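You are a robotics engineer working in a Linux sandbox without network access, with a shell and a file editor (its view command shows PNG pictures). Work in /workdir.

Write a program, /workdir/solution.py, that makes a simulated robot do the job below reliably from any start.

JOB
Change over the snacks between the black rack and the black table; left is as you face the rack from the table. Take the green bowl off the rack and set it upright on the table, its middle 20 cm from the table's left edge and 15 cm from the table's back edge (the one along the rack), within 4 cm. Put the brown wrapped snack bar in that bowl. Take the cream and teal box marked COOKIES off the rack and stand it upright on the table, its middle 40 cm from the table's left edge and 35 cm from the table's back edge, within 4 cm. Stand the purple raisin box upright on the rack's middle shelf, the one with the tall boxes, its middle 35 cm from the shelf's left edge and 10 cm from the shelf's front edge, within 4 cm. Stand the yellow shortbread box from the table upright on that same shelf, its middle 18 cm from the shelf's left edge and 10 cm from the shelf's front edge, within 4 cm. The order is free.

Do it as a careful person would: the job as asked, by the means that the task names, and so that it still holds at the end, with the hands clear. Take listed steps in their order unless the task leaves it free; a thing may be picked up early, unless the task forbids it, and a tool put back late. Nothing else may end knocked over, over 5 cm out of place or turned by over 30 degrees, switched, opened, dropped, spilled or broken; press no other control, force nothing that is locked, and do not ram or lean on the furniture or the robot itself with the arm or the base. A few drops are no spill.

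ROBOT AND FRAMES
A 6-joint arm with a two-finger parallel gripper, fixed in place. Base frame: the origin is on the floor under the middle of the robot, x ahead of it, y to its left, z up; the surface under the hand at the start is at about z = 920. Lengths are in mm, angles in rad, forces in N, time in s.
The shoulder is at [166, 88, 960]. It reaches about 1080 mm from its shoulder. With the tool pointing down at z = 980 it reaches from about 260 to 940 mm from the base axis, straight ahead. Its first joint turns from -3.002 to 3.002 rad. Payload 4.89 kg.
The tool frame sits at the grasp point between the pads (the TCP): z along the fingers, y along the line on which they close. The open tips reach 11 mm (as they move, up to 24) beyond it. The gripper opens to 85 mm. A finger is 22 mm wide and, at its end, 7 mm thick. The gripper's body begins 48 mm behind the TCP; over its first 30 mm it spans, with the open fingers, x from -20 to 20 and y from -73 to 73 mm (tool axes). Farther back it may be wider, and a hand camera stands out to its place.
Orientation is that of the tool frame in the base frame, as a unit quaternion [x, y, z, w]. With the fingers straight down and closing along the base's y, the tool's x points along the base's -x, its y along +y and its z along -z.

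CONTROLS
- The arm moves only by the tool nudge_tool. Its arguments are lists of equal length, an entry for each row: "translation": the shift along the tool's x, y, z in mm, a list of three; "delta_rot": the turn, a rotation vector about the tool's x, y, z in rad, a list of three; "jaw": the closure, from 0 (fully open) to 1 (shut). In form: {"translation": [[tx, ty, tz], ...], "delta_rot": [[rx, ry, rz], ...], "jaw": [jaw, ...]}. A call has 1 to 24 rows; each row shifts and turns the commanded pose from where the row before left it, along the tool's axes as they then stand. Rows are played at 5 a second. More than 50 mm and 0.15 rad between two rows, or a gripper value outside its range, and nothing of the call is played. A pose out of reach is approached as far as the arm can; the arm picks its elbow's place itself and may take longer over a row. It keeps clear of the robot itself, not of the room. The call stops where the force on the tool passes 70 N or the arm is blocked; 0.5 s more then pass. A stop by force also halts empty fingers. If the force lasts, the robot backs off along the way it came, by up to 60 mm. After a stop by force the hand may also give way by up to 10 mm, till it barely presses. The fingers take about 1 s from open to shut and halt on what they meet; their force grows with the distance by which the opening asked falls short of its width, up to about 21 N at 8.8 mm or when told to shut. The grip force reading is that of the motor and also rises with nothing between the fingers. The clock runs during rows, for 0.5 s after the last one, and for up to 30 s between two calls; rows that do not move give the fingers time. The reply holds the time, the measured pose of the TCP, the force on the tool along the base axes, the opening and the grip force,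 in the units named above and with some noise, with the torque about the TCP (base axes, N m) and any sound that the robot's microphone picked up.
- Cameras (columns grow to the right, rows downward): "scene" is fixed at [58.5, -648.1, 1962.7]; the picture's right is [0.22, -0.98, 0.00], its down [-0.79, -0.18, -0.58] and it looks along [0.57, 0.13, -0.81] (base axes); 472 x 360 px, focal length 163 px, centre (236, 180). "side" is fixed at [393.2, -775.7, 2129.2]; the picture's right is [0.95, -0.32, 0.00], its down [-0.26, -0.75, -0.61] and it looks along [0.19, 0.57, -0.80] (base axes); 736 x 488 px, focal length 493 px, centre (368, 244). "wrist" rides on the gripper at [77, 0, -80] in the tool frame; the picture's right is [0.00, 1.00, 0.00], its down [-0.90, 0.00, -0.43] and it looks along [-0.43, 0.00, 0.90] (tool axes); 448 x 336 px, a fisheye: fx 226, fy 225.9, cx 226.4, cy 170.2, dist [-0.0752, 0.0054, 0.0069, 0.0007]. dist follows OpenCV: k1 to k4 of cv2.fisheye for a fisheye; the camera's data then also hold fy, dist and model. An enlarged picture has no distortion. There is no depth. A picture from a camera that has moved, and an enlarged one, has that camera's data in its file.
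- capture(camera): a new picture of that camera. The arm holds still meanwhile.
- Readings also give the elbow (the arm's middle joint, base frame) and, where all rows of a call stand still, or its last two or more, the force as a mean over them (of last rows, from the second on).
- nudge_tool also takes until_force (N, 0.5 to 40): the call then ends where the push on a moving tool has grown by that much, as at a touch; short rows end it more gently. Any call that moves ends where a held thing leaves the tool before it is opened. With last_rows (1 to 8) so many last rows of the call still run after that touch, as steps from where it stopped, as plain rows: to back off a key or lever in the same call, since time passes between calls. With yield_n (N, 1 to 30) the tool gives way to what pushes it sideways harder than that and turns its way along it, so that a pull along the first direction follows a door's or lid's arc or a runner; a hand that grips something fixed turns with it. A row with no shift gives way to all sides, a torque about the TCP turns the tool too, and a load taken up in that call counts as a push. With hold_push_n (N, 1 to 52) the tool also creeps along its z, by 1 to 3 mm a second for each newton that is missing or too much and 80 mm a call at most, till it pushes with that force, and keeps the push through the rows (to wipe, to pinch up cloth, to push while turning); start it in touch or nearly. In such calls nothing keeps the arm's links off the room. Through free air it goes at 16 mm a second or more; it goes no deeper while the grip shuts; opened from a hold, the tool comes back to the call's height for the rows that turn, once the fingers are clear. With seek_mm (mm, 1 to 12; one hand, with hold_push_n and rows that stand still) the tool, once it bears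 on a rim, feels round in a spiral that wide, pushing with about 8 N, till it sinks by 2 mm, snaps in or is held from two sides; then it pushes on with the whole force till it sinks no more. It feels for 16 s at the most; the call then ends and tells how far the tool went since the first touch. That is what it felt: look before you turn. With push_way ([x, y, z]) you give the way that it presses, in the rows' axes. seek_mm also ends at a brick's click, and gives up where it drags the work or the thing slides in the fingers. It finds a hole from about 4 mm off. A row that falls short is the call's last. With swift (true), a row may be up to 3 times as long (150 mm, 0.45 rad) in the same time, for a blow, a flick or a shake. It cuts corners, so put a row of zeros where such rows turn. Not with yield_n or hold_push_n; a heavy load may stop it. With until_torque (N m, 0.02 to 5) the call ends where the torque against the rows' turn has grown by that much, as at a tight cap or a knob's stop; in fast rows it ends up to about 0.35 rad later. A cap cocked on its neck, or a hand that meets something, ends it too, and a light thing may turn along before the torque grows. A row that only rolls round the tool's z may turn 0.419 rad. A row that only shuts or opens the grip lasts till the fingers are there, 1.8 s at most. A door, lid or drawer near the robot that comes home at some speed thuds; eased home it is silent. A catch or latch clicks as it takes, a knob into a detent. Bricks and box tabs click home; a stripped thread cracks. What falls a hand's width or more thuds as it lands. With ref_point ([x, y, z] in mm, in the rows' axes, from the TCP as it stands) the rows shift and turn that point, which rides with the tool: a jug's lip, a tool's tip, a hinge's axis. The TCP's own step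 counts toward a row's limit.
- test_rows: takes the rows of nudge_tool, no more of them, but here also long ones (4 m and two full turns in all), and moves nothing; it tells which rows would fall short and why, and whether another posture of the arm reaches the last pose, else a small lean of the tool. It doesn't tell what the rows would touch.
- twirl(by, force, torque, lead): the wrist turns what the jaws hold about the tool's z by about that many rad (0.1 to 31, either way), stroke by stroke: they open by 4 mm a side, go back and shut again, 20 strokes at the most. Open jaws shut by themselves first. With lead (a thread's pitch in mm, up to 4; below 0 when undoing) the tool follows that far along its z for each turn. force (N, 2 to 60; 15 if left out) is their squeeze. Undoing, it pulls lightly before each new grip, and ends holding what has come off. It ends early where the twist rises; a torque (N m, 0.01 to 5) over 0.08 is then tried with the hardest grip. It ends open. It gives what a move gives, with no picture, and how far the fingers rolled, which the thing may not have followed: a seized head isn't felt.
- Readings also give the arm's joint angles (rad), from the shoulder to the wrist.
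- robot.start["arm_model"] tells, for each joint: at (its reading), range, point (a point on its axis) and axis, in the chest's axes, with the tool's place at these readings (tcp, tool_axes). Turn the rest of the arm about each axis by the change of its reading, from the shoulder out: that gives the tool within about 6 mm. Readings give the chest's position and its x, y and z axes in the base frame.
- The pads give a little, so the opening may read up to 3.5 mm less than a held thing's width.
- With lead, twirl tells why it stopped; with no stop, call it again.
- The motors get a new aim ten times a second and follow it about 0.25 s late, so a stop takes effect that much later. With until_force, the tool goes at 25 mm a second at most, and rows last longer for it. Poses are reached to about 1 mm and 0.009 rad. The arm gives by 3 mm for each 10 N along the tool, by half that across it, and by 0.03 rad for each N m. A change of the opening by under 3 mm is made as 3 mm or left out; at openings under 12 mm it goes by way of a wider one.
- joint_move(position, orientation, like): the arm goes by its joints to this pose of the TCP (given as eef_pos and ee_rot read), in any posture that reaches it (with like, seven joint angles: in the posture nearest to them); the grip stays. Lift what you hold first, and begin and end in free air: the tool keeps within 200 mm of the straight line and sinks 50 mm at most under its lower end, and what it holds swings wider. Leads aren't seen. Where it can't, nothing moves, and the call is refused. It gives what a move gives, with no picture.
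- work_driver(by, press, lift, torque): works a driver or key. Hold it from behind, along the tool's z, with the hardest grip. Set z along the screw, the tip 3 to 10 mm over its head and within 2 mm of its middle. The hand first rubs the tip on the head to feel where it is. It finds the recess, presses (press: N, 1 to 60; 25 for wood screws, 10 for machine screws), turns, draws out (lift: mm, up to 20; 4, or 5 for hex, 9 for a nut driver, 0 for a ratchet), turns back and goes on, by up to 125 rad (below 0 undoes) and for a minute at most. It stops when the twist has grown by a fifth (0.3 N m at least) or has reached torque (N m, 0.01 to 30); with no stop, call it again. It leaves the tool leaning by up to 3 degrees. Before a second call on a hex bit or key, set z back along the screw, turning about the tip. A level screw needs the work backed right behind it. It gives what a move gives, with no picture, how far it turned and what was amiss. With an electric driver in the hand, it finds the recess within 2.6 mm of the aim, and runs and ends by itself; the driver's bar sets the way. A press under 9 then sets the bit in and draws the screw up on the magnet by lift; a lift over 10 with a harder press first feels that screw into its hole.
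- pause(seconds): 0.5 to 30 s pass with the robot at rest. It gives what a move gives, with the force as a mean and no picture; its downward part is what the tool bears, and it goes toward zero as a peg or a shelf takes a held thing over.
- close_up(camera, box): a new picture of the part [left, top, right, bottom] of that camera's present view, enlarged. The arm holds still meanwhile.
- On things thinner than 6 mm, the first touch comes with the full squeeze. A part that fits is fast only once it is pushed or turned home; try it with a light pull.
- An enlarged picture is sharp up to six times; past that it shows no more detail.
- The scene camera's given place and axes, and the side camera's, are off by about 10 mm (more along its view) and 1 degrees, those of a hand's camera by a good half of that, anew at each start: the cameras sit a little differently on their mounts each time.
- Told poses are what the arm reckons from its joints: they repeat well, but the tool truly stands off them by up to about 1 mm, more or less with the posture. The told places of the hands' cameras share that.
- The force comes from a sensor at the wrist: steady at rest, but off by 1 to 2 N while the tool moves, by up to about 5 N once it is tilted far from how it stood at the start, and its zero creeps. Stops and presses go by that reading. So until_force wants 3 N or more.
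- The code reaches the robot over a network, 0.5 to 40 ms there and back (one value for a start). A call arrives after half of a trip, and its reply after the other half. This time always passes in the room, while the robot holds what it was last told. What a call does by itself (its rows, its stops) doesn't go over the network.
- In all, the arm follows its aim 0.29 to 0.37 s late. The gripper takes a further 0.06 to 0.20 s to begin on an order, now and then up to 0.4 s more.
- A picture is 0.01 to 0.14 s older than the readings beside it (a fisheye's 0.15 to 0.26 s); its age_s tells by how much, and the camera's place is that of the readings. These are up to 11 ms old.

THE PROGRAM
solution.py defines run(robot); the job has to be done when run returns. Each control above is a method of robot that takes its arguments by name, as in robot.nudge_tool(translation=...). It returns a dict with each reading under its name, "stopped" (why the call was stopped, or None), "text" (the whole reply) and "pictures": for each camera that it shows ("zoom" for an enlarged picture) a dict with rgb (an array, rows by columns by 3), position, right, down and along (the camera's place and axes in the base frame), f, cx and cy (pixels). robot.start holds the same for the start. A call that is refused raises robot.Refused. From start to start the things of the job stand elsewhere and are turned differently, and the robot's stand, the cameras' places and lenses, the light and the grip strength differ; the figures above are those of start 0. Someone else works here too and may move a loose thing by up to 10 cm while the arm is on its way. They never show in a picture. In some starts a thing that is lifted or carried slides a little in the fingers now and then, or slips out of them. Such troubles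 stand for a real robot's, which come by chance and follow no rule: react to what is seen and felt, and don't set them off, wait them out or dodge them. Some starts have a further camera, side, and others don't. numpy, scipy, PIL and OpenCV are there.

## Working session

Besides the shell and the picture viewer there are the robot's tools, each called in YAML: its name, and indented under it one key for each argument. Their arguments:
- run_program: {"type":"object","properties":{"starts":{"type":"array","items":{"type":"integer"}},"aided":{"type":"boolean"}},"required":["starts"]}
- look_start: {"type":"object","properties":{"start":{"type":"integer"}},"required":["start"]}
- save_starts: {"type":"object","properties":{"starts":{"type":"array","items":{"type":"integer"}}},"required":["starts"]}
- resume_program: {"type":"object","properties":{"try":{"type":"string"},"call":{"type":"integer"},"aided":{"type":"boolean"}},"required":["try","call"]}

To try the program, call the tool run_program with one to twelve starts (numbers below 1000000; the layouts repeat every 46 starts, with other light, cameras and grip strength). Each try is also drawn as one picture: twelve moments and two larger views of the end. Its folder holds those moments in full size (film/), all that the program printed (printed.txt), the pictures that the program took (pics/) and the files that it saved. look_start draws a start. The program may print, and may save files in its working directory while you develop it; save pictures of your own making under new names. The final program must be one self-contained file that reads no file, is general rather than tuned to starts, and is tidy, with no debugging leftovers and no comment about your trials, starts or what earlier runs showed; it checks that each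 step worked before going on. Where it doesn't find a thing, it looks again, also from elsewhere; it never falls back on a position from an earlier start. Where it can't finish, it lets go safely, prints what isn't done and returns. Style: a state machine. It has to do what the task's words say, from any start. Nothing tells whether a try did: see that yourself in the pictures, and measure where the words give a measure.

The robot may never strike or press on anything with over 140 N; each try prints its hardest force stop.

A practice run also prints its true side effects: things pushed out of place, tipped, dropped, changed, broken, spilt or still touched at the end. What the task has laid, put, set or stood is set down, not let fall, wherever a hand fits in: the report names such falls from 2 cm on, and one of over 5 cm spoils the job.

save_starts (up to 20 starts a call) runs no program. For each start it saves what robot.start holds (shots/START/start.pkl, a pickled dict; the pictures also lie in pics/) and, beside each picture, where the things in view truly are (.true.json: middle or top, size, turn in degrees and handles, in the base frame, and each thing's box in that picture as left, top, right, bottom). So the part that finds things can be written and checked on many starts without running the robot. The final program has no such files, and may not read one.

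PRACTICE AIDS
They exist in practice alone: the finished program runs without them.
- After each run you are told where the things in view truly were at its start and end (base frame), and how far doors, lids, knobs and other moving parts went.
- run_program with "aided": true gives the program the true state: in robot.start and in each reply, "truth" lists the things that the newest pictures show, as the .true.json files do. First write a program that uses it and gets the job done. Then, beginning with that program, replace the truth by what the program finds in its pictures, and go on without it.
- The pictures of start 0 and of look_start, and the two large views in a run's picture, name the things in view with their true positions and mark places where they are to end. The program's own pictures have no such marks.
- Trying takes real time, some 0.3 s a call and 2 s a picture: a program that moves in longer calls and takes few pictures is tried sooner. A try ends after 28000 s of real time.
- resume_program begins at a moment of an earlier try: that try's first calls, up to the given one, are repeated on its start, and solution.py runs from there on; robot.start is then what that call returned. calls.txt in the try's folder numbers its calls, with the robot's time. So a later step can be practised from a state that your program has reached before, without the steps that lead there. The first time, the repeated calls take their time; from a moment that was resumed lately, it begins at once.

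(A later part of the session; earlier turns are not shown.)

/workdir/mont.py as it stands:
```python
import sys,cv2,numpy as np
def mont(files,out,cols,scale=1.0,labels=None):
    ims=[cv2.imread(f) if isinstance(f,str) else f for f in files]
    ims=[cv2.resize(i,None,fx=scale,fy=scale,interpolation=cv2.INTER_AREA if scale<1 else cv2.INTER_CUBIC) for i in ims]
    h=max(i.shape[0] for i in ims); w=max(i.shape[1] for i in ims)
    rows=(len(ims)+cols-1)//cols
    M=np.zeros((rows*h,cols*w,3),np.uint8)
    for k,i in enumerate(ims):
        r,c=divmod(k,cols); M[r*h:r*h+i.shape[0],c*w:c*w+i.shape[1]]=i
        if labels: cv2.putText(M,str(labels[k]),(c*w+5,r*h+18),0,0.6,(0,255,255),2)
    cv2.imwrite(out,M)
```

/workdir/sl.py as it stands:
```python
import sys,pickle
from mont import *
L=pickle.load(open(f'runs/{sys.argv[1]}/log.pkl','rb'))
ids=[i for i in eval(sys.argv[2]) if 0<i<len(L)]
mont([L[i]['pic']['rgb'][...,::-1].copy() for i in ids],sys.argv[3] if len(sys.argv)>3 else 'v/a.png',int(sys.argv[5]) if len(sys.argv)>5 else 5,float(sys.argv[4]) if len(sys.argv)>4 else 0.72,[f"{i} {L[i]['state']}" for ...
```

run_program:
  starts: [2,4,7,9,13,17,26,27,35,36,43,45]
  aided: true

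```text
start 2: the program ran to its end; ended at 368 s after 160 calls; force stops 0; side effects: none; picture: runs/011_start2/film.png
truly, at the start (base frame, mm): bowl middle [822.0, -92.0, 1290.0], turned -45.0 degrees; black table top [745.0, -764.0, 920.0], turned -45.0 degrees; cookie box middle [903.0, -246.0, 1327.0], turned -50.0 degrees; raisin box middle [496.0, -336.0, 987.0], turned -141.0 degrees; rack's box shelf top [1012.0, 47.0, 1265.0], turned -45.0 degrees; shortbread box middle [759.0, -481.0, 957.0], turned -38.0 degrees; snack bar middle [694.0, -229.0, 931.0], turned 36.0 degrees
truly, at the end (base frame, mm): bowl middle [553.0, -197.0, 945.0], turned 104.0 degrees; black table top [745.0, -764.0, 920.0], turned -45.0 degrees; cookie box middle [552.0, -480.0, 982.0], turned -124.0 degrees; raisin box middle [805.0, -41.0, 1332.0], turned -135.0 degrees; rack's box shelf top [1012.0, 47.0, 1265.0], turned -45.0 degrees; shortbread box middle [676.0, 69.0, 1302.0], turned 47.0 degrees; snack bar middle [543.0, -198.0, 958.0], turned 0.0 degrees; camera low-voltage lead middle [244.0, -262.0, 913.0]; camera power brick middle [219.0, -368.0, 935.0], turned -45.0 degrees
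truly, parts that move: pastry box flap turns from 0 (shut) to 170 (open) degrees: -0 at the start, -0 to -0 on the way, -0 at the end
[47] green bowl az55 dip62 cam-0.0 cost5 lowFalse to [ 200. -150.  944.]
[107] cookie box az-5 dip24 cam-0.9 cost27 lowFalse to [ 400. -350.  982.]
[178] shortbread box az-9 dip50 cam-0.6 cost17 lowFalse to [  99.  126. 1302.]
   hand take shortbread box rel [10.  0. 17.] exp [11.  0. 13.] tilt 0 exp 0 foot 920.0 op 44.4 gf 17.6
[247] raisin box az84 dip21 cam-0.9 cost2 lowFalse to [ 269.  139. 1332.]
[318] snack bar az81 dip90 cam-0.0 cost0 lowFalse to [ 193. -156.  964.]
All done.
t 367.5 real 292 pics 48

start 4: the program ran to its end; ended at 491 s after 203 calls; force stops 0; side effects: raisin box broken; picture: runs/011_start4/film.png
truly, at the start (base frame, mm): bowl middle [643.0, -546.0, 1290.0], turned 139.0 degrees; black table top [-14.0, -1017.0, 920.0], turned -90.0 degrees; cookie box middle [576.0, -779.0, 1327.0], turned 38.0 degrees; raisin box middle [53.0, -528.0, 987.0], turned -22.0 degrees; rack's box shelf top [749.0, -633.0, 1265.0], turned -90.0 degrees; shortbread box middle [127.0, -827.0, 957.0], turned 15.0 degrees; snack bar middle [377.0, -762.0, 931.0], turned -78.0 degrees
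truly, at the end (base frame, mm): bowl middle [246.0, -475.0, 945.0], turned -128.0 degrees; black table top [-14.0, -1017.0, 920.0], turned -90.0 degrees; cookie box middle [65.0, -679.0, 982.0], turned -180.0 degrees; raisin box middle [539.0, -548.0, 1332.0], turned -180.0 degrees; rack's box shelf top [749.0, -633.0, 1265.0], turned -90.0 degrees; shortbread box middle [541.0, -379.0, 1302.0], turned -180.0 degrees; snack bar middle [257.0, -475.0, 958.0], turned 180.0 degrees; camera low-voltage lead middle [-13.0, -308.0, 913.0]; camera power brick middle [-105.0, -365.0, 935.0], turned -90.0 degrees
truly, parts that move: pastry box flap turns from 0 (shut) to 170 (open) degrees: -0 at the start, -0 to -0 on the way, -0 at the end
1.286, 0.284, 0.0, 0.949, 1.756, 0.955, -
   PLAY stopped in row 20: the held thing left the tool; the commanded pose is now the measured one [ 399.2 -324.6 1075.2] aim [ 399.46 -325.32 1076.18] q [-1.49  0.51  1.26  1.69  2.35  1.68] t: 256.0 eef_pos: [75.9, -679.0, 1075.2] ee_rot: [0.924, 0.0, -0.382, -0.001] wrist_force: [0.7, 2.2, -0.2] ft_torque: [-0.24, 0.13, 0.18] opening: 30.8 grasp_force: 0.1 joint angles: [-1.494, 0.51, 0.0, 1.258, 1.691, 2.351, 1.679] elbow: [83.0, -206.2, 1330.9
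carry: stopped in row 20: the held thing left the tool; the commanded pose is now the measured one
   moved cookie box [ 299.2  134.5 1327. ] -> [ 399.2 -335.5  982. ] dyaw 19
[289] shortbread box az-75 dip45 cam-0.7 cost8 lowFalse to [  99.  139. 1302.]
   PLAY stopped in row 3: the held thing left the tool; the commanded pose is now the measured one [ 546.4 -273.5  983. ] aim [ 546.4 -273.6  982.8] q [-1.45  0.87  0.94  1.94  2.35  1.38] t: 306.3 eef_pos: [127.0, -826.2, 983.0] ee_rot: [0.916, 0.122, -0.379, 0.048] wrist_force: [1.8, 1.8, -0.2] mean force: [1.8, 1.68, 0.27] ft_torque: [-0.22, 0.23, 0.1] opening: 44.5 grasp_force: 4.8 joint angles: [-1.447, 0.871, 0.0, 0.939, 1.943, 2.346, 1.37
   hand set_down shortbread box rel [19.  1. 25.] exp [18.  1. 19.] tilt 3 exp 0 foot 1280.0 op 40.9 gf 13.7
[362] raisin box az-112 dip27 cam-0.9 cost3 lowFalse to [ 269.  139. 1332.]
   PLAY stopped in row 3: the held thing left the tool; the commanded pose is now the measured one [ 255.2 -329.8 1033.7] aim [ 255.3 -330.2 1033.7] q [-1.45  0.47  1.43  1.13  2.47  2.46] t: 378.4 eef_pos: [70.7, -535.0, 1033.7] ee_rot: [0.836, -0.161, -0.514, -0.099] wrist_force: [-0.5, 2.3, -1.8] mean force: [-0.29, 2.19, -1.43] ft_torque: [-0.09, 0.23, 0.18] opening: 37.2 grasp_force: 0.9 joint angles: [-1.447, 0.473, 0.0, 1.426, 1.134, 2.46
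   PLAY stopped in row 3: the held thing left the tool; the commanded pose is now the measured one [ 255.5 -329.4 1033.9] aim [ 255.2 -329.8 1033.7] q [-1.45  0.47  1.43  1.14  2.47  2.46] t: 380.1 eef_pos: [71.1, -535.3, 1033.9] ee_rot: [0.837, -0.161, -0.514, -0.1] wrist_force: [-0.5, 2.1, -1.6] mean force: [-0.28, 2.19, -1.43] ft_torque: [-0.08, 0.2, 0.16] opening: 35.1 grasp_force: 1.2 joint angles: [-1.447, 0.473, 0.0, 1.426, 1.136, 2.466, 
   hand set_down raisin box rel [36.  1. 41.] exp [32.  1. 39.] tilt 1 exp 0 foot 1283.0 op 29.3 gf 20.0
[438] snack bar az22 dip65 cam-0.4 cost19 lowFalse to [ 195. -145.  964.]
All done.
t 490.6 real 396 pics 55

start 7: the program ran to its end; ended at 390 s after 172 calls; force stops 0; side effects: none; picture: runs/011_start7/film.png
truly, at the start (base frame, mm): bowl middle [565.0, 519.0, 1290.0], turned 83.0 degrees; black table top [1017.0, -15.0, 920.0], turned 0.0 degrees; cookie box middle [760.0, 550.0, 1327.0], turned 72.0 degrees; raisin box middle [509.0, -22.0, 987.0], turned -115.0 degrees; shortbread box middle [837.0, 94.0, 957.0], turned -54.0 degrees; snack bar middle [635.0, 361.0, 931.0], turned -6.0 degrees; camera low-voltage lead middle [308.0, -13.0, 913.0]; camera power brick middle [365.0, -105.0, 935.0], turned 0.0 degrees
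truly, at the end (base frame, mm): bowl middle [481.0, 250.0, 945.0], turned 178.0 degrees; black table top [1017.0, -15.0, 920.0], turned 0.0 degrees; cookie box middle [679.0, 50.0, 982.0], turned -120.0 degrees; raisin box middle [548.0, 538.0, 1332.0], turned 60.0 degrees; rack's box shelf top [633.0, 749.0, 1265.0], turned 0.0 degrees; shortbread box middle [379.0, 540.0, 1302.0], turned 91.0 degrees; snack bar middle [472.0, 246.0, 959.0], turned 30.0 degrees; camera low-voltage lead middle [308.0, -13.0, 913.0]; camera power brick middle [365.0, -105.0, 935.0], turned 0.0 degrees
truly, parts that move: pastry box flap turns from 0 (shut) to 170 (open) degrees: -0 at the start, -0 to -0 on the way, -0 at the end; left table drawer slides from 0 (shut) to 330 (open) mm: 0 at the start, 0 to 0 on the way, 0 at the end
[33] green bowl az55 dip62 cam-0.0 cost5 lowFalse to [ 200. -150.  944.]
   moved green bowl [ 285.2  119.5 1290. ] -> [ 222.2  109.5 1290. ] dyaw -2
The green bowl is not where it was.
[55] green bowl az90 dip62 cam-0.0 cost5 lowFalse to [ 200. -150.  944.]
[119] cookie box az72 dip40 cam-0.8 cost25 lowFalse to [ 400. -350.  982.]
[185] shortbread box az-70 dip45 cam-0.7 cost23 lowFalse to [  99.  139. 1302.]
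   PLAY stopped in row 6: the held thing left the tool; the commanded pose is now the measured one [ 556.9 -305.7  985.1] aim [ 557.3 -306.   982.2] q [0.16 0.73 1.2  2.11 2.33 1.31] t: 199.1 eef_pos: [836.7, 93.8, 985.1] ee_rot: [0.53, 0.759, -0.217, 0.31] wrist_force: [0.9, -0.3, 1.9] mean force: [1.22, 0.1, 2.75] ft_torque: [0.08, 0.21, -0.12] opening: 48.1 grasp_force: 2.5 joint angles: [0.162, 0.731, 0.0, 1.196, 2.11, 2.33, 1.307] elb
   hand take shortbread box rel [18.  1. 23.] exp [18.  0. 18.] tilt 0 exp 1 foot 920.0 op 40.0 gf 20.4
[258] raisin box az-115 dip30 cam-0.9 cost3 lowFalse to [ 269.  139. 1332.]
[344] snack bar az-6 dip90 cam-0.0 cost0 lowFalse to [ 192. -154.  964.]
All done.
t 390.5 real 340 pics 51

start 9: the program ran to its end; ended at 409 s after 169 calls; force stops 0; side effects: none; picture: runs/011_start9/film.png
truly, at the start (base frame, mm): bowl middle [709.0, -116.0, 1290.0], turned -55.0 degrees; black table top [674.0, -835.0, 920.0], turned -45.0 degrees; cookie box middle [901.0, -267.0, 1327.0], turned 102.0 degrees; raisin box middle [314.0, -474.0, 987.0], turned -9.0 degrees; rack's box shelf top [942.0, -24.0, 1265.0], turned -45.0 degrees; shortbread box middle [622.0, -626.0, 957.0], turned -131.0 degrees; snack bar middle [728.0, -425.0, 931.0], turned -62.0 degrees
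truly, at the end (base frame, mm): bowl middle [483.0, -268.0, 945.0], turned 53.0 degrees; black table top [674.0, -835.0, 920.0], turned -45.0 degrees; cookie box middle [481.0, -550.0, 982.0], turned 45.0 degrees; raisin box middle [734.0, -113.0, 1332.0], turned -145.0 degrees; rack's box shelf top [942.0, -24.0, 1265.0], turned -45.0 degrees; shortbread box middle [614.0, 7.0, 1302.0], turned 45.0 degrees; snack bar middle [474.0, -264.0, 958.0], turned -30.0 degrees; camera low-voltage lead middle [173.0, -333.0, 913.0]; camera power brick middle [148.0, -438.0, 935.0], turned -45.0 degrees
truly, parts that move: pastry box flap turns from 0 (shut) to 170 (open) degrees: -0 at the start, -0 to -0 on the way, -0 at the end
[50] green bowl az70 dip62 cam-0.0 cost5 lowFalse to [ 200. -150.  944.]
[119] cookie box az-9 dip21 cam-0.9 cost68 lowFalse to [ 400. -350.  982.]
   hand take cookie box rel [ 4. -0. 75.] exp [ 6.  0. 68.] tilt 0 exp 0 foot 1265.0 op 33.6 gf 14.4
[210] shortbread box az-86 dip45 cam-0.7 cost8 lowFalse to [  99.  139. 1302.]
[288] raisin box az-120 dip30 cam-0.9 cost26 lowFalse to [ 269.  139. 1332.]
   PLAY stopped in row 7: the held thing left the tool; the commanded pose is now the measured one [ 242.3  -402.55 1034.7 ] aim [ 242.72 -402.55 1034.9 ] q [-0.94  0.41  1.52  1.38  2.51  2.23] t: 303.3 eef_pos: [332.5, -476.6, 1034.7] ee_rot: [0.859, 0.115, -0.495, 0.065] wrist_force: [1.3, 0.9, 6.4] mean force: [0.4, 1.46, 4.34] ft_torque: [0.11, -0.55, 0.04] opening: 38.4 grasp_force: 3.4 joint angles: [-0.939, 0.412, 0.0, 1.525, 1.382, 2.51, 2.22
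   hand take raisin box rel [27. -0. 47.] exp [32.  0. 40.] tilt 0 exp 0 foot 920.0 op 33.1 gf 16.4
[362] snack bar az-17 dip90 cam-0.0 cost0 lowFalse to [ 192. -152.  964.]
All done.
t 409.0 real 338 pics 48

start 13: the program ran to its end; ended at 414 s after 185 calls; force stops 0; side effects: none; picture: runs/011_start13/film.png
truly, at the start (base frame, mm): bowl middle [837.0, 5.0, 1290.0], turned 37.0 degrees; black table top [815.0, -694.0, 920.0], turned -45.0 degrees; cookie box middle [1069.0, -79.0, 1327.0], turned 28.0 degrees; raisin box middle [565.0, -303.0, 987.0], turned 39.0 degrees; rack's box shelf top [1083.0, 118.0, 1265.0], turned -45.0 degrees; shortbread box middle [830.0, -398.0, 957.0], turned 164.0 degrees; snack bar middle [906.0, -244.0, 931.0], turned -49.0 degrees
truly, at the end (base frame, mm): bowl middle [624.0, -129.0, 945.0], turned 139.0 degrees; black table top [815.0, -694.0, 920.0], turned -45.0 degrees; cookie box middle [625.0, -411.0, 982.0], turned 84.0 degrees; raisin box middle [874.0, 29.0, 1332.0], turned 44.0 degrees; rack's box shelf top [1083.0, 118.0, 1265.0], turned -45.0 degrees; shortbread box middle [746.0, 139.0, 1302.0], turned -135.0 degrees; snack bar middle [616.0, -124.0, 958.0], turned -30.0 degrees; camera low-voltage lead middle [314.0, -191.0, 913.0]
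truly, parts that move: pastry box flap turns from 0 (shut) to 170 (open) degrees: -0 at the start, -0 to -0 on the way, -0 at the end; left table drawer slides from 0 (shut) to 330 (open) mm: 0 at the start, 0 to 0 on the way, 0 at the end
[45] green bowl az85 dip62 cam-0.0 cost0 lowFalse to [ 200. -150.  944.]
[115] cookie box az65 dip12 cam-1.0 cost32 lowFalse to [ 400. -350.  982.]
   PLAY stopped in row 19: the held thing left the tool; the commanded pose is now the measured one [ 585.45 -424.12 1132.3 ] aim [ 582.7  -424.64 1127.37] q [-1.18  0.82  0.84  1.55  0.3  -1.68] t: 147.6 eef_pos: [700.9, -593.5, 1132.3] ee_rot: [-0.169, 0.786, 0.125, 0.581] wrist_force: [0.4, 2.2, -2.4] ft_torque: [-0.01, -0.2, -0.22] opening: 30.7 grasp_force: 0.3 joint angles: [-1.178, 0.822, 0.0, 0.84, 1.555, 0.3, -1.682] elbow: [185.0, -284.9, 124
carry: stopped in row 19: the held thing left the tool; the commanded pose is now the measured one
   moved cookie box [ 481.93  199.98 1327.  ] -> [ 597.9  -420.86  982.  ] dyaw -4
[172] cookie box az69 dip55 cam-0.6 cost0 lowFalse to [ 400. -350.  982.]
[237] shortbread box az45 dip50 cam0.6 cost30 lowFalse to [  99.  126. 1302.]
   PLAY stopped in row 1: the held thing left the tool; the commanded pose is now the measured one [ 538.01 -194.38  982.8 ] aim [ 538.15 -194.38  983.2 ] q [-0.76  0.71  1.29  2.56  1.11  2.52] t: 256.7 eef_pos: [829.8, -397.5, 982.8] ee_rot: [0.939, 0.0, 0.344, 0.0] wrist_force: [0.5, 2.0, -1.4] mean force: [0.75, 1.92, -0.26] ft_torque: [-0.21, 0.05, -0.13] opening: 44.8 grasp_force: 1.7 joint angles: [-0.759, 0.714, 0.0, 1.293, 2.557, 1.112, 2.515
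[310] raisin box az84 dip21 cam-0.9 cost2 lowFalse to [ 269.  139. 1332.]
[374] snack bar az-4 dip75 cam-0.3 cost10 lowFalse to [ 193. -151.  964.]
All done.
t 414.4 real 336 pics 53

start 17: the program ran to its end; ended at 454 s after 199 calls; force stops 0; side effects: none; picture: runs/011_start17/film.png
truly, at the start (base frame, mm): bowl middle [906.0, 44.0, 1290.0], turned 94.0 degrees; black table top [815.0, -694.0, 920.0], turned -45.0 degrees; cookie box middle [1037.0, -113.0, 1327.0], turned -116.0 degrees; raisin box middle [495.0, -307.0, 987.0], turned 98.0 degrees; rack's box shelf top [1083.0, 118.0, 1265.0], turned -45.0 degrees; shortbread box middle [792.0, -438.0, 957.0], turned 45.0 degrees; snack bar middle [748.0, -240.0, 931.0], turned -90.0 degrees
truly, at the end (base frame, mm): bowl middle [623.0, -129.0, 945.0], turned -143.0 degrees; black table top [815.0, -694.0, 920.0], turned -45.0 degrees; cookie box middle [621.0, -411.0, 982.0], turned 35.0 degrees; raisin box middle [875.0, 28.0, 1332.0], turned -175.0 degrees; rack's box shelf top [1083.0, 118.0, 1265.0], turned -45.0 degrees; shortbread box middle [754.0, 149.0, 1302.0], turned 45.0 degrees; snack bar middle [614.0, -122.0, 958.0], turned -30.0 degrees; camera low-voltage lead middle [314.0, -191.0, 913.0]; camera power brick middle [290.0, -297.0, 935.0], turned -45.0 degrees
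truly, parts that move: pastry box flap turns from 0 (shut) to 170 (open) degrees: -0 at the start, -0 to -0 on the way, -0 at the end; left table drawer slides from 0 (shut) to 330 (open) mm: 0 at the start, 0 to 0 on the way, 0 at the end
[48] green bowl az85 dip59 cam-0.0 cost9 lowFalse to [ 200. -150.  944.]
[124] cookie box az72 dip18 cam1.0 cost45 lowTrue to [ 300.  135. 1327.]
   hand take cookie box rel [35. -0. 55.] exp [37.  0. 60.] tilt 0 exp 0 foot 1265.0 op 33.3 gf 14.4
[195] cookie box az78 dip45 cam-0.7 cost17 lowFalse to [ 400. -350.  982.]
[265] shortbread box az90 dip45 cam-0.7 cost8 lowFalse to [  99.  139. 1302.]
[329] raisin box az-37 dip18 cam-1.0 cost2 lowFalse to [ 269.  139. 1332.]
[402] snack bar az-45 dip90 cam-0.0 cost0 lowFalse to [ 192. -150.  964.]
All done.
t 454.3 real 370 pics 56

start 26: the program ran to its end; ended at 405 s after 168 calls; force stops 0; side effects: none; picture: runs/011_start26/film.png
truly, at the start (base frame, mm): bowl middle [641.0, -515.0, 1290.0], turned 24.0 degrees; black table top [-15.0, -1017.0, 920.0], turned -90.0 degrees; cookie box middle [625.0, -753.0, 1327.0], turned 141.0 degrees; raisin box middle [40.0, -531.0, 987.0], turned -139.0 degrees; rack's box shelf top [749.0, -633.0, 1265.0], turned -90.0 degrees; shortbread box middle [150.0, -820.0, 957.0], turned 0.0 degrees; snack bar middle [307.0, -632.0, 931.0], turned -22.0 degrees; mug middle [469.0, -648.0, 1614.0], turned -143.0 degrees
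truly, at the end (base frame, mm): bowl middle [253.0, -481.0, 945.0], turned 102.0 degrees; black table top [-15.0, -1017.0, 920.0], turned -90.0 degrees; cookie box middle [49.0, -680.0, 982.0], turned 0.0 degrees; raisin box middle [537.0, -548.0, 1332.0], turned -50.0 degrees; rack's box shelf top [749.0, -633.0, 1265.0], turned -90.0 degrees; shortbread box middle [538.0, -379.0, 1302.0], turned 0.0 degrees; snack bar middle [247.0, -473.0, 958.0], turned -60.0 degrees; camera low-voltage lead middle [-13.0, -308.0, 913.0]
[54] green bowl az80 dip45 cam-0.0 cost23 lowFalse to [ 200. -150.  944.]
[124] cookie box az51 dip24 cam-0.9 cost26 lowFalse to [ 400. -350.  982.]
   PLAY stopped in row 3: the held thing left the tool; the commanded pose is now the measured one [ 440.7  186.2 1369.4] aim [ 440.3  186.2 1368.4] q [-1.22  0.58  0.82  2.5   1.09 -0.24] t: 139.8 eef_pos: [585.7, -720.5, 1369.4] ee_rot: [0.28, 0.791, -0.183, 0.512] wrist_force: [-3.0, -1.8, 1.9] mean force: [-3.48, -1.96, 2.0] ft_torque: [0.19, -0.02, 0.4] opening: 37.2 grasp_force: 2.0 joint angles: [-1.22, 0.585, 0.0, 0.82, 2.496, 1.086, -0.
[200] shortbread box az90 dip45 cam-0.7 cost8 lowFalse to [  99.  139. 1302.]
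[280] raisin box az-49 dip15 cam-1.0 cost2 lowFalse to [ 269.  139. 1332.]
[354] snack bar az68 dip90 cam-0.0 cost0 lowFalse to [ 192. -152.  964.]
All done.
t 404.8 real 342 pics 48

start 27: the program ran to its end; ended at 573 s after 230 calls; force stops 0; side effects: none; picture: runs/011_start27/film.png
truly, at the start (base frame, mm): bowl middle [930.0, 161.0, 1290.0], turned -142.0 degrees; black table top [744.0, -623.0, 920.0], turned -45.0 degrees; cookie box middle [979.0, -36.0, 1327.0], turned 101.0 degrees; raisin box middle [439.0, -193.0, 987.0], turned -17.0 degrees; rack's box shelf top [1012.0, 189.0, 1265.0], turned -45.0 degrees; shortbread box middle [710.0, -403.0, 957.0], turned 62.0 degrees; snack bar middle [687.0, -209.0, 931.0], turned -118.0 degrees
truly, at the end (base frame, mm): bowl middle [551.0, -55.0, 945.0], turned 35.0 degrees; black table top [744.0, -623.0, 920.0], turned -45.0 degrees; cookie box middle [551.0, -339.0, 982.0], turned -135.0 degrees; raisin box middle [805.0, 100.0, 1332.0], turned -125.0 degrees; rack's box shelf top [1012.0, 189.0, 1265.0], turned -45.0 degrees; shortbread box middle [684.0, 220.0, 1302.0], turned -135.0 degrees; snack bar middle [544.0, -48.0, 959.0], turned -45.0 degrees; camera low-voltage lead middle [244.0, -121.0, 913.0]
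truly, parts that move: pastry box flap turns from 0 (shut) to 170 (open) degrees: -0 at the start, -0 to -0 on the way, -0 at the end; left table drawer slides from 0 (shut) to 330 (open) mm: 0 at the start, 0 to 0 on the way, 0 at the end
[45] green bowl az90 dip42 cam-0.0 cost29 lowFalse to [ 200. -150.  944.]
   moved green bowl [ 314.35  271.39 1290.  ] -> [ 300.21  370.39 1290.  ] dyaw -1
The green bowl is not where it was.
[68] green bowl az65 dip31 cam-0.0 cost49 lowFalse to [ 200. -150.  944.]
take: the fingers did not close on the green bowl
[114] green bowl az25 dip31 cam-0.0 cost49 lowFalse to [ 200. -150.  944.]
   hand take green bowl rel [ -1. -45.  58.] exp [  0. -49.  48.] tilt 23 exp 30 foot 1252.0 op 8.4 gf 3.4
   hand carry green bowl rel [ -1. -44.  58.] exp [ -1. -45.  58.] tilt 23 exp 30 foot 1286.0 op 8.4 gf 4.0
   hand set_down green bowl rel [  0. -42.  62.] exp [ -1. -44.  58.] tilt 11 exp 0 foot 940.0 op 8.8 gf 4.3
   moved green bowl [ 198.88 -148.63  933.96] -> [ 196.26 -150.75  945.  ] dyaw 2
[224] shortbread box az-73 dip45 cam-0.7 cost8 lowFalse to [  99.  139. 1302.]
[297] cookie box az94 dip12 cam1.0 cost83 lowTrue to [ 300.  135. 1327.]
   hand take cookie box rel [ 18. -24.  77.] exp [16. -0. 70.] tilt 0 exp 0 foot 1265.0 op 39.6 gf 18.8
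   hand carry cookie box rel [ 14. -17.  82.] exp [ 18. -24.  77.] tilt 4 exp 0 foot 1265.0 op 37.6 gf 14.0
   hand set_down cookie box rel [12.  0. 86.] exp [ 14. -17.  82.] tilt 4 exp 0 foot 1265.0 op 34.4 gf 8.4
[369] cookie box az70 dip45 cam-0.7 cost14 lowFalse to [ 400. -350.  982.]
   hand set_down cookie box rel [21. -0. 55.] exp [18.  0. 52.] tilt 1 exp 0 foot 958.0 op 32.8 gf 18.9
[437] raisin box az-144 dip30 cam-0.9 cost5 lowFalse to [ 269.  139. 1332.]
[520] snack bar az-73 dip90 cam-0.0 cost0 lowFalse to [ 188. -151.  964.]
All done.
t 573.0 real 483 pics 64

start 35: the program ran to its end; ended at 409 s after 169 calls; force stops 0; side effects: none; picture: runs/011_start35/film.png
truly, at the start (base frame, mm): bowl middle [612.0, -553.0, 1290.0], turned 26.0 degrees; black table top [-14.0, -1067.0, 920.0], turned -90.0 degrees; cookie box middle [575.0, -809.0, 1327.0], turned 5.0 degrees; raisin box middle [71.0, -576.0, 987.0], turned -98.0 degrees; rack's box shelf top [749.0, -683.0, 1265.0], turned -90.0 degrees; shortbread box middle [150.0, -870.0, 957.0], turned 0.0 degrees; snack bar middle [258.0, -875.0, 931.0], turned -92.0 degrees
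truly, at the end (base frame, mm): bowl middle [253.0, -531.0, 945.0], turned 110.0 degrees; black table top [-14.0, -1067.0, 920.0], turned -90.0 degrees; cookie box middle [51.0, -729.0, 982.0], turned 1.0 degrees; raisin box middle [540.0, -599.0, 1332.0], turned -39.0 degrees; rack's box shelf top [749.0, -683.0, 1265.0], turned -90.0 degrees; shortbread box middle [539.0, -429.0, 1302.0], turned 0.0 degrees; snack bar middle [249.0, -522.0, 958.0], turned -75.0 degrees; camera low-voltage lead middle [-13.0, -358.0, 913.0]
truly, parts that move: pastry box flap turns from 0 (shut) to 170 (open) degrees: -0 at the start, -0 to -0 on the way, -0 at the end
[68] green bowl az90 dip52 cam-0.0 cost16 lowFalse to [ 200. -150.  944.]
[138] cookie box az71 dip12 cam1.0 cost52 lowFalse to [ 400. -350.  982.]
   PLAY stopped in row 6: the held thing left the tool; the commanded pose is now the measured one [ 482.8  123.  1358. ] aim [ 483.1  123.1 1357.5] q [-1.43  0.94  0.36  2.42  0.51  2.75] t: 157.1 eef_pos: [523.5, -812.6, 1358.0] ee_rot: [0.767, -0.127, 0.62, 0.103] wrist_force: [3.9, -1.9, -2.1] mean force: [3.51, -1.93, -1.77] ft_torque: [-0.05, -0.14, 0.09] opening: 40.3 grasp_force: 0.2 joint angles: [-1.431, 0.935, 0.0, 0.36, 2.423, 0.51, 
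   hand take cookie box rel [-18.   0.  62.] exp [-19.   0.  56.] tilt 0 exp 0 foot 1265.0 op 33.7 gf 13.1
[218] shortbread box az82 dip45 cam-0.7 cost11 lowFalse to [  99.  139. 1302.]
[288] raisin box az-24 dip18 cam-1.0 cost13 lowFalse to [ 269.  139. 1332.]
   PLAY stopped in row 7: the held thing left the tool; the commanded pose is now the measured one [ 227.1 -326.8 1034.9] aim [ 227.6 -327.1 1034.6] q [-1.65  0.31  2.37  3.92  1.89  0.11] t: 306.1 eef_pos: [73.7, -556.9, 1034.9] ee_rot: [0.678, 0.439, -0.493, 0.323] wrist_force: [3.3, 2.5, 3.7] mean force: [3.44, 2.63, 1.79] ft_torque: [0.0, 0.05, -0.21] opening: 39.2 grasp_force: 2.9 joint angles: [-1.651, 0.307, 0.0, 2.37, 3.918, 1.89, 0.112]
   hand take raisin box rel [38. -0. 38.] exp [39. -0. 33.] tilt 0 exp 0 foot 920.0 op 34.0 gf 13.5
[362] snack bar az-2 dip75 cam-0.3 cost4 lowFalse to [ 191. -151.  964.]
All done.
t 409.1 real 315 pics 48

start 36: the program ran to its end; ended at 435 s after 191 calls; force stops 0; side effects: none; picture: runs/011_start36/film.png
truly, at the start (base frame, mm): bowl middle [568.0, 657.0, 1290.0], turned 128.0 degrees; black table top [1067.0, 85.0, 920.0], turned 0.0 degrees; cookie box middle [813.0, 629.0, 1327.0], turned 128.0 degrees; raisin box middle [557.0, 180.0, 987.0], turned 82.0 degrees; rack's box shelf top [683.0, 849.0, 1265.0], turned 0.0 degrees; shortbread box middle [869.0, 196.0, 957.0], turned -92.0 degrees; snack bar middle [917.0, 416.0, 931.0], turned 132.0 degrees; camera power brick middle [415.0, -5.0, 935.0], turned 0.0 degrees; camera low-voltage lead middle [358.0, 87.0, 913.0]
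truly, at the end (base frame, mm): bowl middle [533.0, 349.0, 945.0], turned -106.0 degrees; black table top [1067.0, 85.0, 920.0], turned 0.0 degrees; cookie box middle [731.0, 150.0, 982.0], turned -100.0 degrees; raisin box middle [598.0, 639.0, 1332.0], turned 90.0 degrees; rack's box shelf top [683.0, 849.0, 1265.0], turned 0.0 degrees; shortbread box middle [430.0, 638.0, 1302.0], turned -90.0 degrees; snack bar middle [523.0, 345.0, 958.0], turned 30.0 degrees; camera low-voltage lead middle [358.0, 87.0, 913.0]; camera power brick middle [415.0, -5.0, 935.0], turned 0.0 degrees
truly, parts that move: pastry box flap turns from 0 (shut) to 170 (open) degrees: -0 at the start, -0 to -0 on the way, -0 at the end; left table drawer slides from 0 (shut) to 330 (open) mm: 0 at the start, 0 to 0 on the way, 0 at the end
[35] green bowl az70 dip59 cam-0.0 cost7 lowFalse to [ 200. -150.  944.]
[101] cookie box az73 dip12 cam-1.0 cost89 lowTrue to [ 300.  135. 1327.]
   PLAY stopped in row 8: the held thing left the tool; the commanded pose is now the measured one [ 512.1   84.5 1309.8] aim [ 511.5   84.  1309.5] q [ 0.3   1.05  0.26  2.51  0.64 -0.31] t: 115.3 eef_pos: [841.9, 584.0, 1309.8] ee_rot: [-0.462, 0.63, 0.369, 0.504] wrist_force: [-2.5, -2.4, -1.3] mean force: [-2.81, -2.68, -0.61] ft_torque: [0.22, -0.03, -0.33] opening: 40.9 grasp_force: 0.0 joint angles: [0.298, 1.051, 0.0, 0.264, 2.508, 0.637
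   PLAY stopped in row 3: the held thing left the tool; the commanded pose is now the measured one [ 512.    84.3 1309.8] aim [ 512.1   84.5 1309.8] q [ 0.3   1.05  0.27  2.51  0.64 -0.31] t: 117.5 eef_pos: [841.8, 583.8, 1309.8] ee_rot: [-0.464, 0.628, 0.37, 0.504] wrist_force: [-3.0, -2.8, -1.4] mean force: [-2.79, -2.54, -1.23] ft_torque: [0.22, -0.07, -0.35] opening: 38.4 grasp_force: 6.5 joint angles: [0.297, 1.051, 0.0, 0.265, 2.508, 0.635
   hand take cookie box rel [-36.  20.  83.] exp [-33.   0.  67.] tilt 0 exp 0 foot 1265.0 op 36.4 gf 15.7
   hand carry cookie box rel [-32.  17.  86.] exp [-36.  20.  83.] tilt 4 exp 0 foot 1265.0 op 36.1 gf 13.9
   hand set_down cookie box rel [-30.  -2.  91.] exp [-32.  17.  86.] tilt 5 exp 0 foot 1265.0 op 34.7 gf 7.3
   moved cookie box [ 319.31  132.16 1321.05] -> [ 317.2  130.5 1327. ] dyaw -1
[168] cookie box az69 dip45 cam-0.7 cost14 lowFalse to [ 400. -350.  982.]
[245] shortbread box az88 dip45 cam-0.7 cost8 lowFalse to [  99.  139. 1302.]
[316] raisin box az82 dip21 cam-0.9 cost2 lowFalse to [ 269.  139. 1332.]
[386] snack bar az-28 dip65 cam0.4 cost47 lowFalse to [ 193. -154.  964.]
All done.
t 435.4 real 361 pics 56

start 43: the program ran to its end; ended at 459 s after 195 calls; force stops 0; side effects: none; picture: runs/011_start43/film.png
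truly, at the start (base frame, mm): bowl middle [861.0, 55.0, 1290.0], turned -38.0 degrees; black table top [709.0, -729.0, 920.0], turned -45.0 degrees; cookie box middle [932.0, -119.0, 1327.0], turned -94.0 degrees; raisin box middle [441.0, -327.0, 987.0], turned 83.0 degrees; rack's box shelf top [977.0, 82.0, 1265.0], turned -45.0 degrees; shortbread box middle [686.0, -474.0, 957.0], turned 45.0 degrees; snack bar middle [718.0, -334.0, 931.0], turned 131.0 degrees
truly, at the end (base frame, mm): bowl middle [516.0, -165.0, 945.0], turned 62.0 degrees; black table top [709.0, -729.0, 920.0], turned -45.0 degrees; cookie box middle [515.0, -447.0, 982.0], turned 34.0 degrees; raisin box middle [769.0, -8.0, 1332.0], turned -164.0 degrees; rack's box shelf top [977.0, 82.0, 1265.0], turned -45.0 degrees; shortbread box middle [650.0, 114.0, 1302.0], turned 45.0 degrees; snack bar middle [506.0, -166.0, 958.0], turned 0.0 degrees; camera low-voltage lead middle [208.0, -227.0, 913.0]
truly, parts that move: pastry box flap turns from 0 (shut) to 170 (open) degrees: -0 at the start, -0 to -0 on the way, -0 at the end; left table drawer slides from 0 (shut) to 330 (open) mm: 0 at the start, 0 to 0 on the way, 0 at the end
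[48] green bowl az90 dip45 cam-0.0 cost23 lowFalse to [ 200. -150.  944.]
   hand take green bowl rel [-5. 48. 50.] exp [ 0. 49. 48.] tilt 15 exp 17 foot 1263.0 op 4.4 gf 7.5
[119] cookie box az93 dip20 cam0.9 cost43 lowTrue to [ 300.  135. 1327.]
[191] cookie box az78 dip45 cam-0.7 cost17 lowFalse to [ 400. -350.  982.]
[267] shortbread box az90 dip45 cam-0.7 cost8 lowFalse to [  99.  139. 1302.]
[337] raisin box az-52 dip30 cam-0.9 cost3 lowFalse to [ 269.  139. 1332.]
[406] snack bar az-4 dip90 cam-0.0 cost0 lowFalse to [ 194. -159.  964.]
All done.
t 458.9 real 384 pics 56

start 45: the program ran to its end; ended at 425 s after 174 calls; force stops 0; side effects: none; picture: runs/011_start45/film.png
truly, at the start (base frame, mm): bowl middle [755.0, -594.0, 1290.0], turned 170.0 degrees; black table top [86.0, -1067.0, 920.0], turned -90.0 degrees; cookie box middle [606.0, -810.0, 1327.0], turned -26.0 degrees; raisin box middle [135.0, -584.0, 987.0], turned 13.0 degrees; rack's box shelf top [849.0, -683.0, 1265.0], turned -90.0 degrees; shortbread box middle [250.0, -870.0, 957.0], turned 0.0 degrees; snack bar middle [424.0, -740.0, 931.0], turned 179.0 degrees
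truly, at the end (base frame, mm): bowl middle [351.0, -532.0, 945.0], turned -95.0 degrees; black table top [86.0, -1067.0, 920.0], turned -90.0 degrees; cookie box middle [151.0, -730.0, 982.0], turned 9.0 degrees; raisin box middle [636.0, -597.0, 1332.0], turned 150.0 degrees; rack's box shelf top [849.0, -683.0, 1265.0], turned -90.0 degrees; shortbread box middle [639.0, -429.0, 1302.0], turned 0.0 degrees; snack bar middle [346.0, -522.0, 958.0], turned -75.0 degrees; camera low-voltage lead middle [87.0, -358.0, 913.0]; camera power brick middle [-5.0, -415.0, 935.0], turned -90.0 degrees
[58] green bowl az85 dip42 cam-0.0 cost28 lowFalse to [ 200. -150.  944.]
   hand take green bowl rel [-1. 50. 52.] exp [ 0. 49. 48.] tilt 20 exp 20 foot 1260.0 op 4.8 gf 10.1
[143] cookie box az64 dip21 cam-0.9 cost26 lowFalse to [ 400. -350.  982.]
   PLAY stopped in row 8: the held thing left the tool; the commanded pose is now the measured one [ 457.4   60.4 1357.8] aim [ 457.2   60.5 1357.8] q [-1.34  0.81  0.47  2.31  0.76 -0.42] t: 157.2 eef_pos: [560.9, -787.2, 1357.8] ee_rot: [0.184, 0.804, -0.125, 0.552] wrist_force: [0.9, 0.6, -0.6] mean force: [1.22, 0.75, -0.64] ft_torque: [-0.11, -0.04, -0.28] opening: 42.0 grasp_force: 5.2 joint angles: [-1.344, 0.815, 0.0, 0.475, 2.307, 0.756
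[213] shortbread box az90 dip45 cam-0.7 cost8 lowFalse to [  99.  139. 1302.]
   moved shortbread box [ 540.2 -250.5  957. ] -> [ 539.2 -174.5  957. ] dyaw 0
The shortbread box is not where it was.
[233] shortbread box az90 dip45 cam-0.7 cost8 lowFalse to [  99.  139. 1302.]
[302] raisin box az-77 dip30 cam-0.9 cost3 lowFalse to [ 269.  139. 1332.]
   hand set_down raisin box rel [36.  0. 39.] exp [31.  0. 41.] tilt 3 exp 0 foot 1284.0 op 34.0 gf 10.0
[375] snack bar az-91 dip90 cam-0.0 cost0 lowFalse to [ 191. -154.  964.]
   hand set_down snack bar rel [ 0.  0. 16.] exp [-0.  0. 18.] tilt 24 exp 20 foot 975.0 op 33.6 gf 13.4
All done.
t 425.4 real 356 pics 51
```

```bash
cd /workdir; cut -c1-330 runs/011_start4/printed.txt | head -8; python - <<'E'
import pickle
for r in ('011_start4','011_start27','011_start43'):
    L=pickle.load(open(f'runs/{r}/log.pkl','rb'))
    for i,l in enumerate(L[1:],1):
        if l['state'] in('take','carry','set_down') and (l['thing'][:3] in ('rai','sho') if r[-2:]=='t4' else l['thing'][:3]=='gre'): print(r,i,l['state'],l['thing'],l['reading']['t'],l['reading']['opening'],l['reading']['grasp_force'])
E
grep -n -A14 '^1[67][0-9] 37[0-9]' runs/011_start4/calls.txt | head -16; python sl.py 011_start27 'range(10,22)' v/a.png 0.9 4
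```

```text
[64] green bowl az85 dip45 cam-0.0 cost23 lowFalse to [ 200. -150.  944.]
[140] cookie box az80 dip12 cam1.0 cost63 lowTrue to [ 300.  135. 1327.]
   PLAY stopped in row 5: the held thing left the tool; the commanded pose is now the measured one [ 527.2  136.6 1327.1] aim [ 527.7  136.7 1326.9] q [-1.43  1.01  0.27  2.23  0.37  2.55] t: 161.8 eef_pos: [537.1, -807.0, 1327.1] ee_rot: [0.776, -0.064, 0.625, 0.052] wrist_force: [2.4, -2.5, -0.5] mean force: [2.42, -2.46, -0.7
   PLAY stopped in row 2: the held thing left the tool; the commanded pose is now the measured one [ 526.8  136.6 1327.5] aim [ 526.9  136.6 1327.5] q [-1.43  1.01  0.26  2.22  0.37  2.54] t: 164.3 eef_pos: [537.1, -806.6, 1327.5] ee_rot: [0.776, -0.062, 0.626, 0.052] wrist_force: [3.1, -2.2, -0.6] mean force: [2.84, -2.03, -0.2
   hand take cookie box rel [16. -1. 77.] exp [15.  0. 69.] tilt 0 exp 0 foot 1265.0 op 33.2 gf 17.9
[220] cookie box az71 dip45 cam-0.7 cost15 lowFalse to [ 400. -350.  982.]
   PLAY stopped in row 3: the held thing left the tool; the commanded pose is now the measured one [ 290.6  111.5 1376.1] aim [ 290.6  110.9 1376. ] q [-1.29  0.28  0.95  1.76  0.95 -0.79] t: 238.0 eef_pos: [512.0, -570.4, 1376.1] ee_rot: [0.152, 0.911, -0.062, 0.378] wrist_force: [2.2, -1.8, 0.8] mean force: [1.82, -1.43, 0.56]
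   PLAY stopped in row 20: the held thing left the tool; the commanded pose is now the measured one [ 399.2 -324.6 1075.2] aim [ 399.46 -325.32 1076.18] q [-1.49  0.51  1.26  1.69  2.35  1.68] t: 256.0 eef_pos: [75.9, -679.0, 1075.2] ee_rot: [0.924, 0.0, -0.382, -0.001] wrist_force: [0.7, 2.2, -0.2] ft_torque: [-0.24, 0.13, 0.18
011_start4 34 take shortbread box 307.8 40.9 12.9
011_start4 35 carry shortbread box 310.1 40.9 12.6
011_start4 36 set_down shortbread box 323.2 40.9 13.7
011_start4 42 take raisin box 382.8 29.3 20.6
011_start4 43 carry raisin box 385.1 29.3 20.7
011_start4 44 set_down raisin box 404.1 29.3 20.0
011_start27 17 take green bowl 134.4 8.4 3.4
011_start27 18 carry green bowl 137.4 8.4 4.0
011_start27 19 set_down green bowl 162.6 8.8 4.3
011_start43 11 take green bowl 66.2 4.4 7.5
011_start43 12 carry green bowl 68.9 4.4 7.9
011_start43 13 set_down green bowl 80.1 4.4 7.6
```

View /workdir/v/a.png

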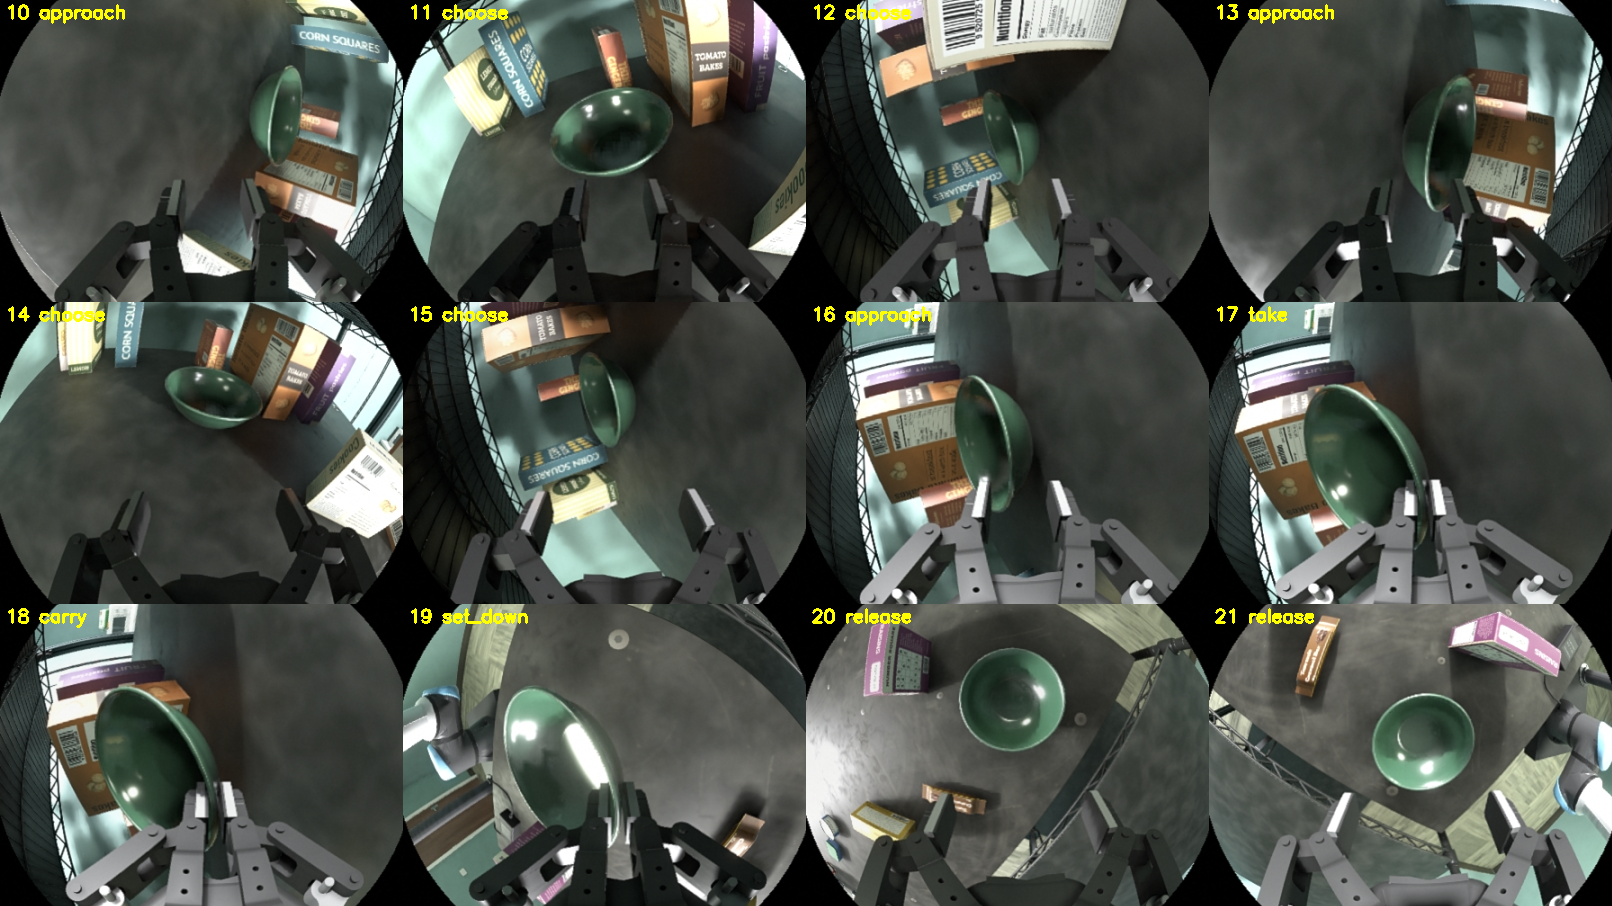

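```bash
cd /workdir; awk '$2>368 && $2<386' runs/011_start4/calls.txt; awk '$2>122 && $2<138' runs/011_start27/calls.txt; cat > solution.py <<'E'
def run(robot):
    def go(o,n=3):
        r=robot.nudge_tool(translation=[[0,0,0]]*n,delta_rot=[[0,0,0]]*n,jaw=[1-o/85]*n)
        print(o,r['t'],r['opening'],r['grasp_force'],(r['stopped'] or '')[:40])
    print(robot.start['opening'])
    for o in (60,45,39,39,35.8,35.8,35.8,32.6,32.6,32.6,29.4,29.4,29.4): go(o)
    go(45); go(39); go(35.8); go(32.6); go(29.4); go(29.4); go(45); go(31); go(31)
E
```

```text
149 369.5 s nudge_tool
150 369.5 s capture
151 370.4 s nudge_tool
152 374.1 s nudge_tool
153 376.7 s nudge_tool
154 378.4 s nudge_tool
155 380.1 s nudge_tool
156 381.4 s nudge_tool
157 382.8 s nudge_tool
158 382.9 s capture
159 385.1 s nudge_tool
160 385.2 s capture
47 122.5 s nudge_tool
48 122.5 s capture
49 123.4 s nudge_tool
50 126.2 s nudge_tool
51 134.4 s nudge_tool
52 134.4 s capture
53 137.4 s nudge_tool
54 137.4 s capture
```

resume_program:
  try: "011_start4"
  call: 152

```text
start 4: the program ran to its end; ended at 406 s after 22 calls; force stops 0; side effects: raisin box broken; raisin box is still touched; picture: runs/012_start4/film.png
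truly, at the start (base frame, mm): bowl middle [643.0, -546.0, 1290.0], turned 139.0 degrees; black table top [-14.0, -1017.0, 920.0], turned -90.0 degrees; cookie box middle [576.0, -779.0, 1327.0], turned 38.0 degrees; raisin box middle [53.0, -528.0, 987.0], turned -22.0 degrees; rack's box shelf top [749.0, -633.0, 1265.0], turned -90.0 degrees; shortbread box middle [127.0, -827.0, 957.0], turned 15.0 degrees; snack bar middle [377.0, -762.0, 931.0], turned -78.0 degrees
truly, at the end (base frame, mm): bowl middle [248.0, -477.0, 945.0], turned -130.0 degrees; black table top [-14.0, -1017.0, 920.0], turned -90.0 degrees; cookie box middle [65.0, -679.0, 982.0], turned -180.0 degrees; raisin box middle [53.0, -528.0, 987.0], turned -22.0 degrees; rack's box shelf top [749.0, -633.0, 1265.0], turned -90.0 degrees; shortbread box middle [541.0, -379.0, 1302.0], turned -180.0 degrees; snack bar middle [377.0, -762.0, 931.0], turned -78.0 degrees; camera power brick middle [-105.0, -365.0, 935.0], turned -90.0 degrees; camera low-voltage lead middle [-13.0, -308.0, 913.0]
85.1
60 375.7 60.4 0.1 
45 377.4 45.2 0.0 
39 379.1 39.1 0.1 
39 380.3 39.1 0.0 
35.8 381.9 38.0 0.0 stopped in row 3: the held thing left th
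35.8 383.2 34.8 0.2 
35.8 384.5 34.8 0.1 
32.6 385.7 33.2 5.0 
32.6 387.0 33.2 5.1 
32.6 388.3 33.2 4.7 
29.4 389.7 31.9 18.0 
29.4 391.0 31.9 18.1 
29.4 392.3 31.9 17.8 
45 393.9 44.8 0.0 
39 395.4 38.8 0.1 
35.8 396.7 35.5 0.0 
32.6 398.1 33.2 1.6 stopped in row 3: the held thing left th
29.4 400.2 31.2 12.8 
29.4 401.5 31.2 13.0 
45 403.1 45.2 0.0 
31 404.6 31.9 6.5 
31 405.9 31.9 7.0
```

```bash
cd /workdir; cat > solution.py <<'E'
def run(robot):
    def go(o,n=3):
        r=robot.nudge_tool(translation=[[0,0,0]]*n,delta_rot=[[0,0,0]]*n,jaw=[1-o/85]*n)
        print(o,r['t'],r['opening'],r['grasp_force'],(r['stopped'] or '')[:40])
    for o in (60,45,39,39,35.8,35.8,35.8,32.6,32.6,60): go(o)
E
```

```text
(no output)
```

resume_program:
  try: "011_start4"
  call: 152

```text
start 4: the program ran to its end; ended at 389 s after 10 calls; force stops 0; side effects: none; picture: runs/013_start4/film.png
truly, at the start (base frame, mm): bowl middle [643.0, -546.0, 1290.0], turned 139.0 degrees; black table top [-14.0, -1017.0, 920.0], turned -90.0 degrees; cookie box middle [576.0, -779.0, 1327.0], turned 38.0 degrees; raisin box middle [53.0, -528.0, 987.0], turned -22.0 degrees; rack's box shelf top [749.0, -633.0, 1265.0], turned -90.0 degrees; shortbread box middle [127.0, -827.0, 957.0], turned 15.0 degrees; snack bar middle [377.0, -762.0, 931.0], turned -78.0 degrees
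truly, at the end (base frame, mm): bowl middle [248.0, -477.0, 945.0], turned -130.0 degrees; black table top [-14.0, -1017.0, 920.0], turned -90.0 degrees; cookie box middle [65.0, -679.0, 982.0], turned -180.0 degrees; raisin box middle [53.0, -528.0, 987.0], turned -22.0 degrees; rack's box shelf top [749.0, -633.0, 1265.0], turned -90.0 degrees; shortbread box middle [541.0, -379.0, 1302.0], turned -180.0 degrees; snack bar middle [377.0, -762.0, 931.0], turned -78.0 degrees; camera power brick middle [-105.0, -365.0, 935.0], turned -90.0 degrees; camera low-voltage lead middle [-13.0, -308.0, 913.0]
60 375.7 60.4 0.1 
45 377.4 45.2 0.0 
39 379.1 39.1 0.1 
39 380.3 39.1 0.0 
35.8 381.9 38.0 0.0 stopped in row 3: the held thing left th
35.8 383.2 34.8 0.2 
35.8 384.5 34.8 0.1 
32.6 385.7 33.2 5.0 
32.6 387.0 33.2 5.1 
60 388.7 60.4 0.1
```

```bash
cd /workdir; cat > solution.py <<'E'
def run(robot):
    def go(o,n=3):
        r=robot.nudge_tool(translation=[[0,0,0]]*n,delta_rot=[[0,0,0]]*n,jaw=[1-o/85]*n)
        print(o,r['t'],r['opening'],r['grasp_force'],(r['stopped'] or '')[:40])
    for o in (60,45,39,39,35.8,35.8,35.8,32.6,32.6,32.6,29.4,29.4,60): go(o)
E
```

```text
(no output)
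```

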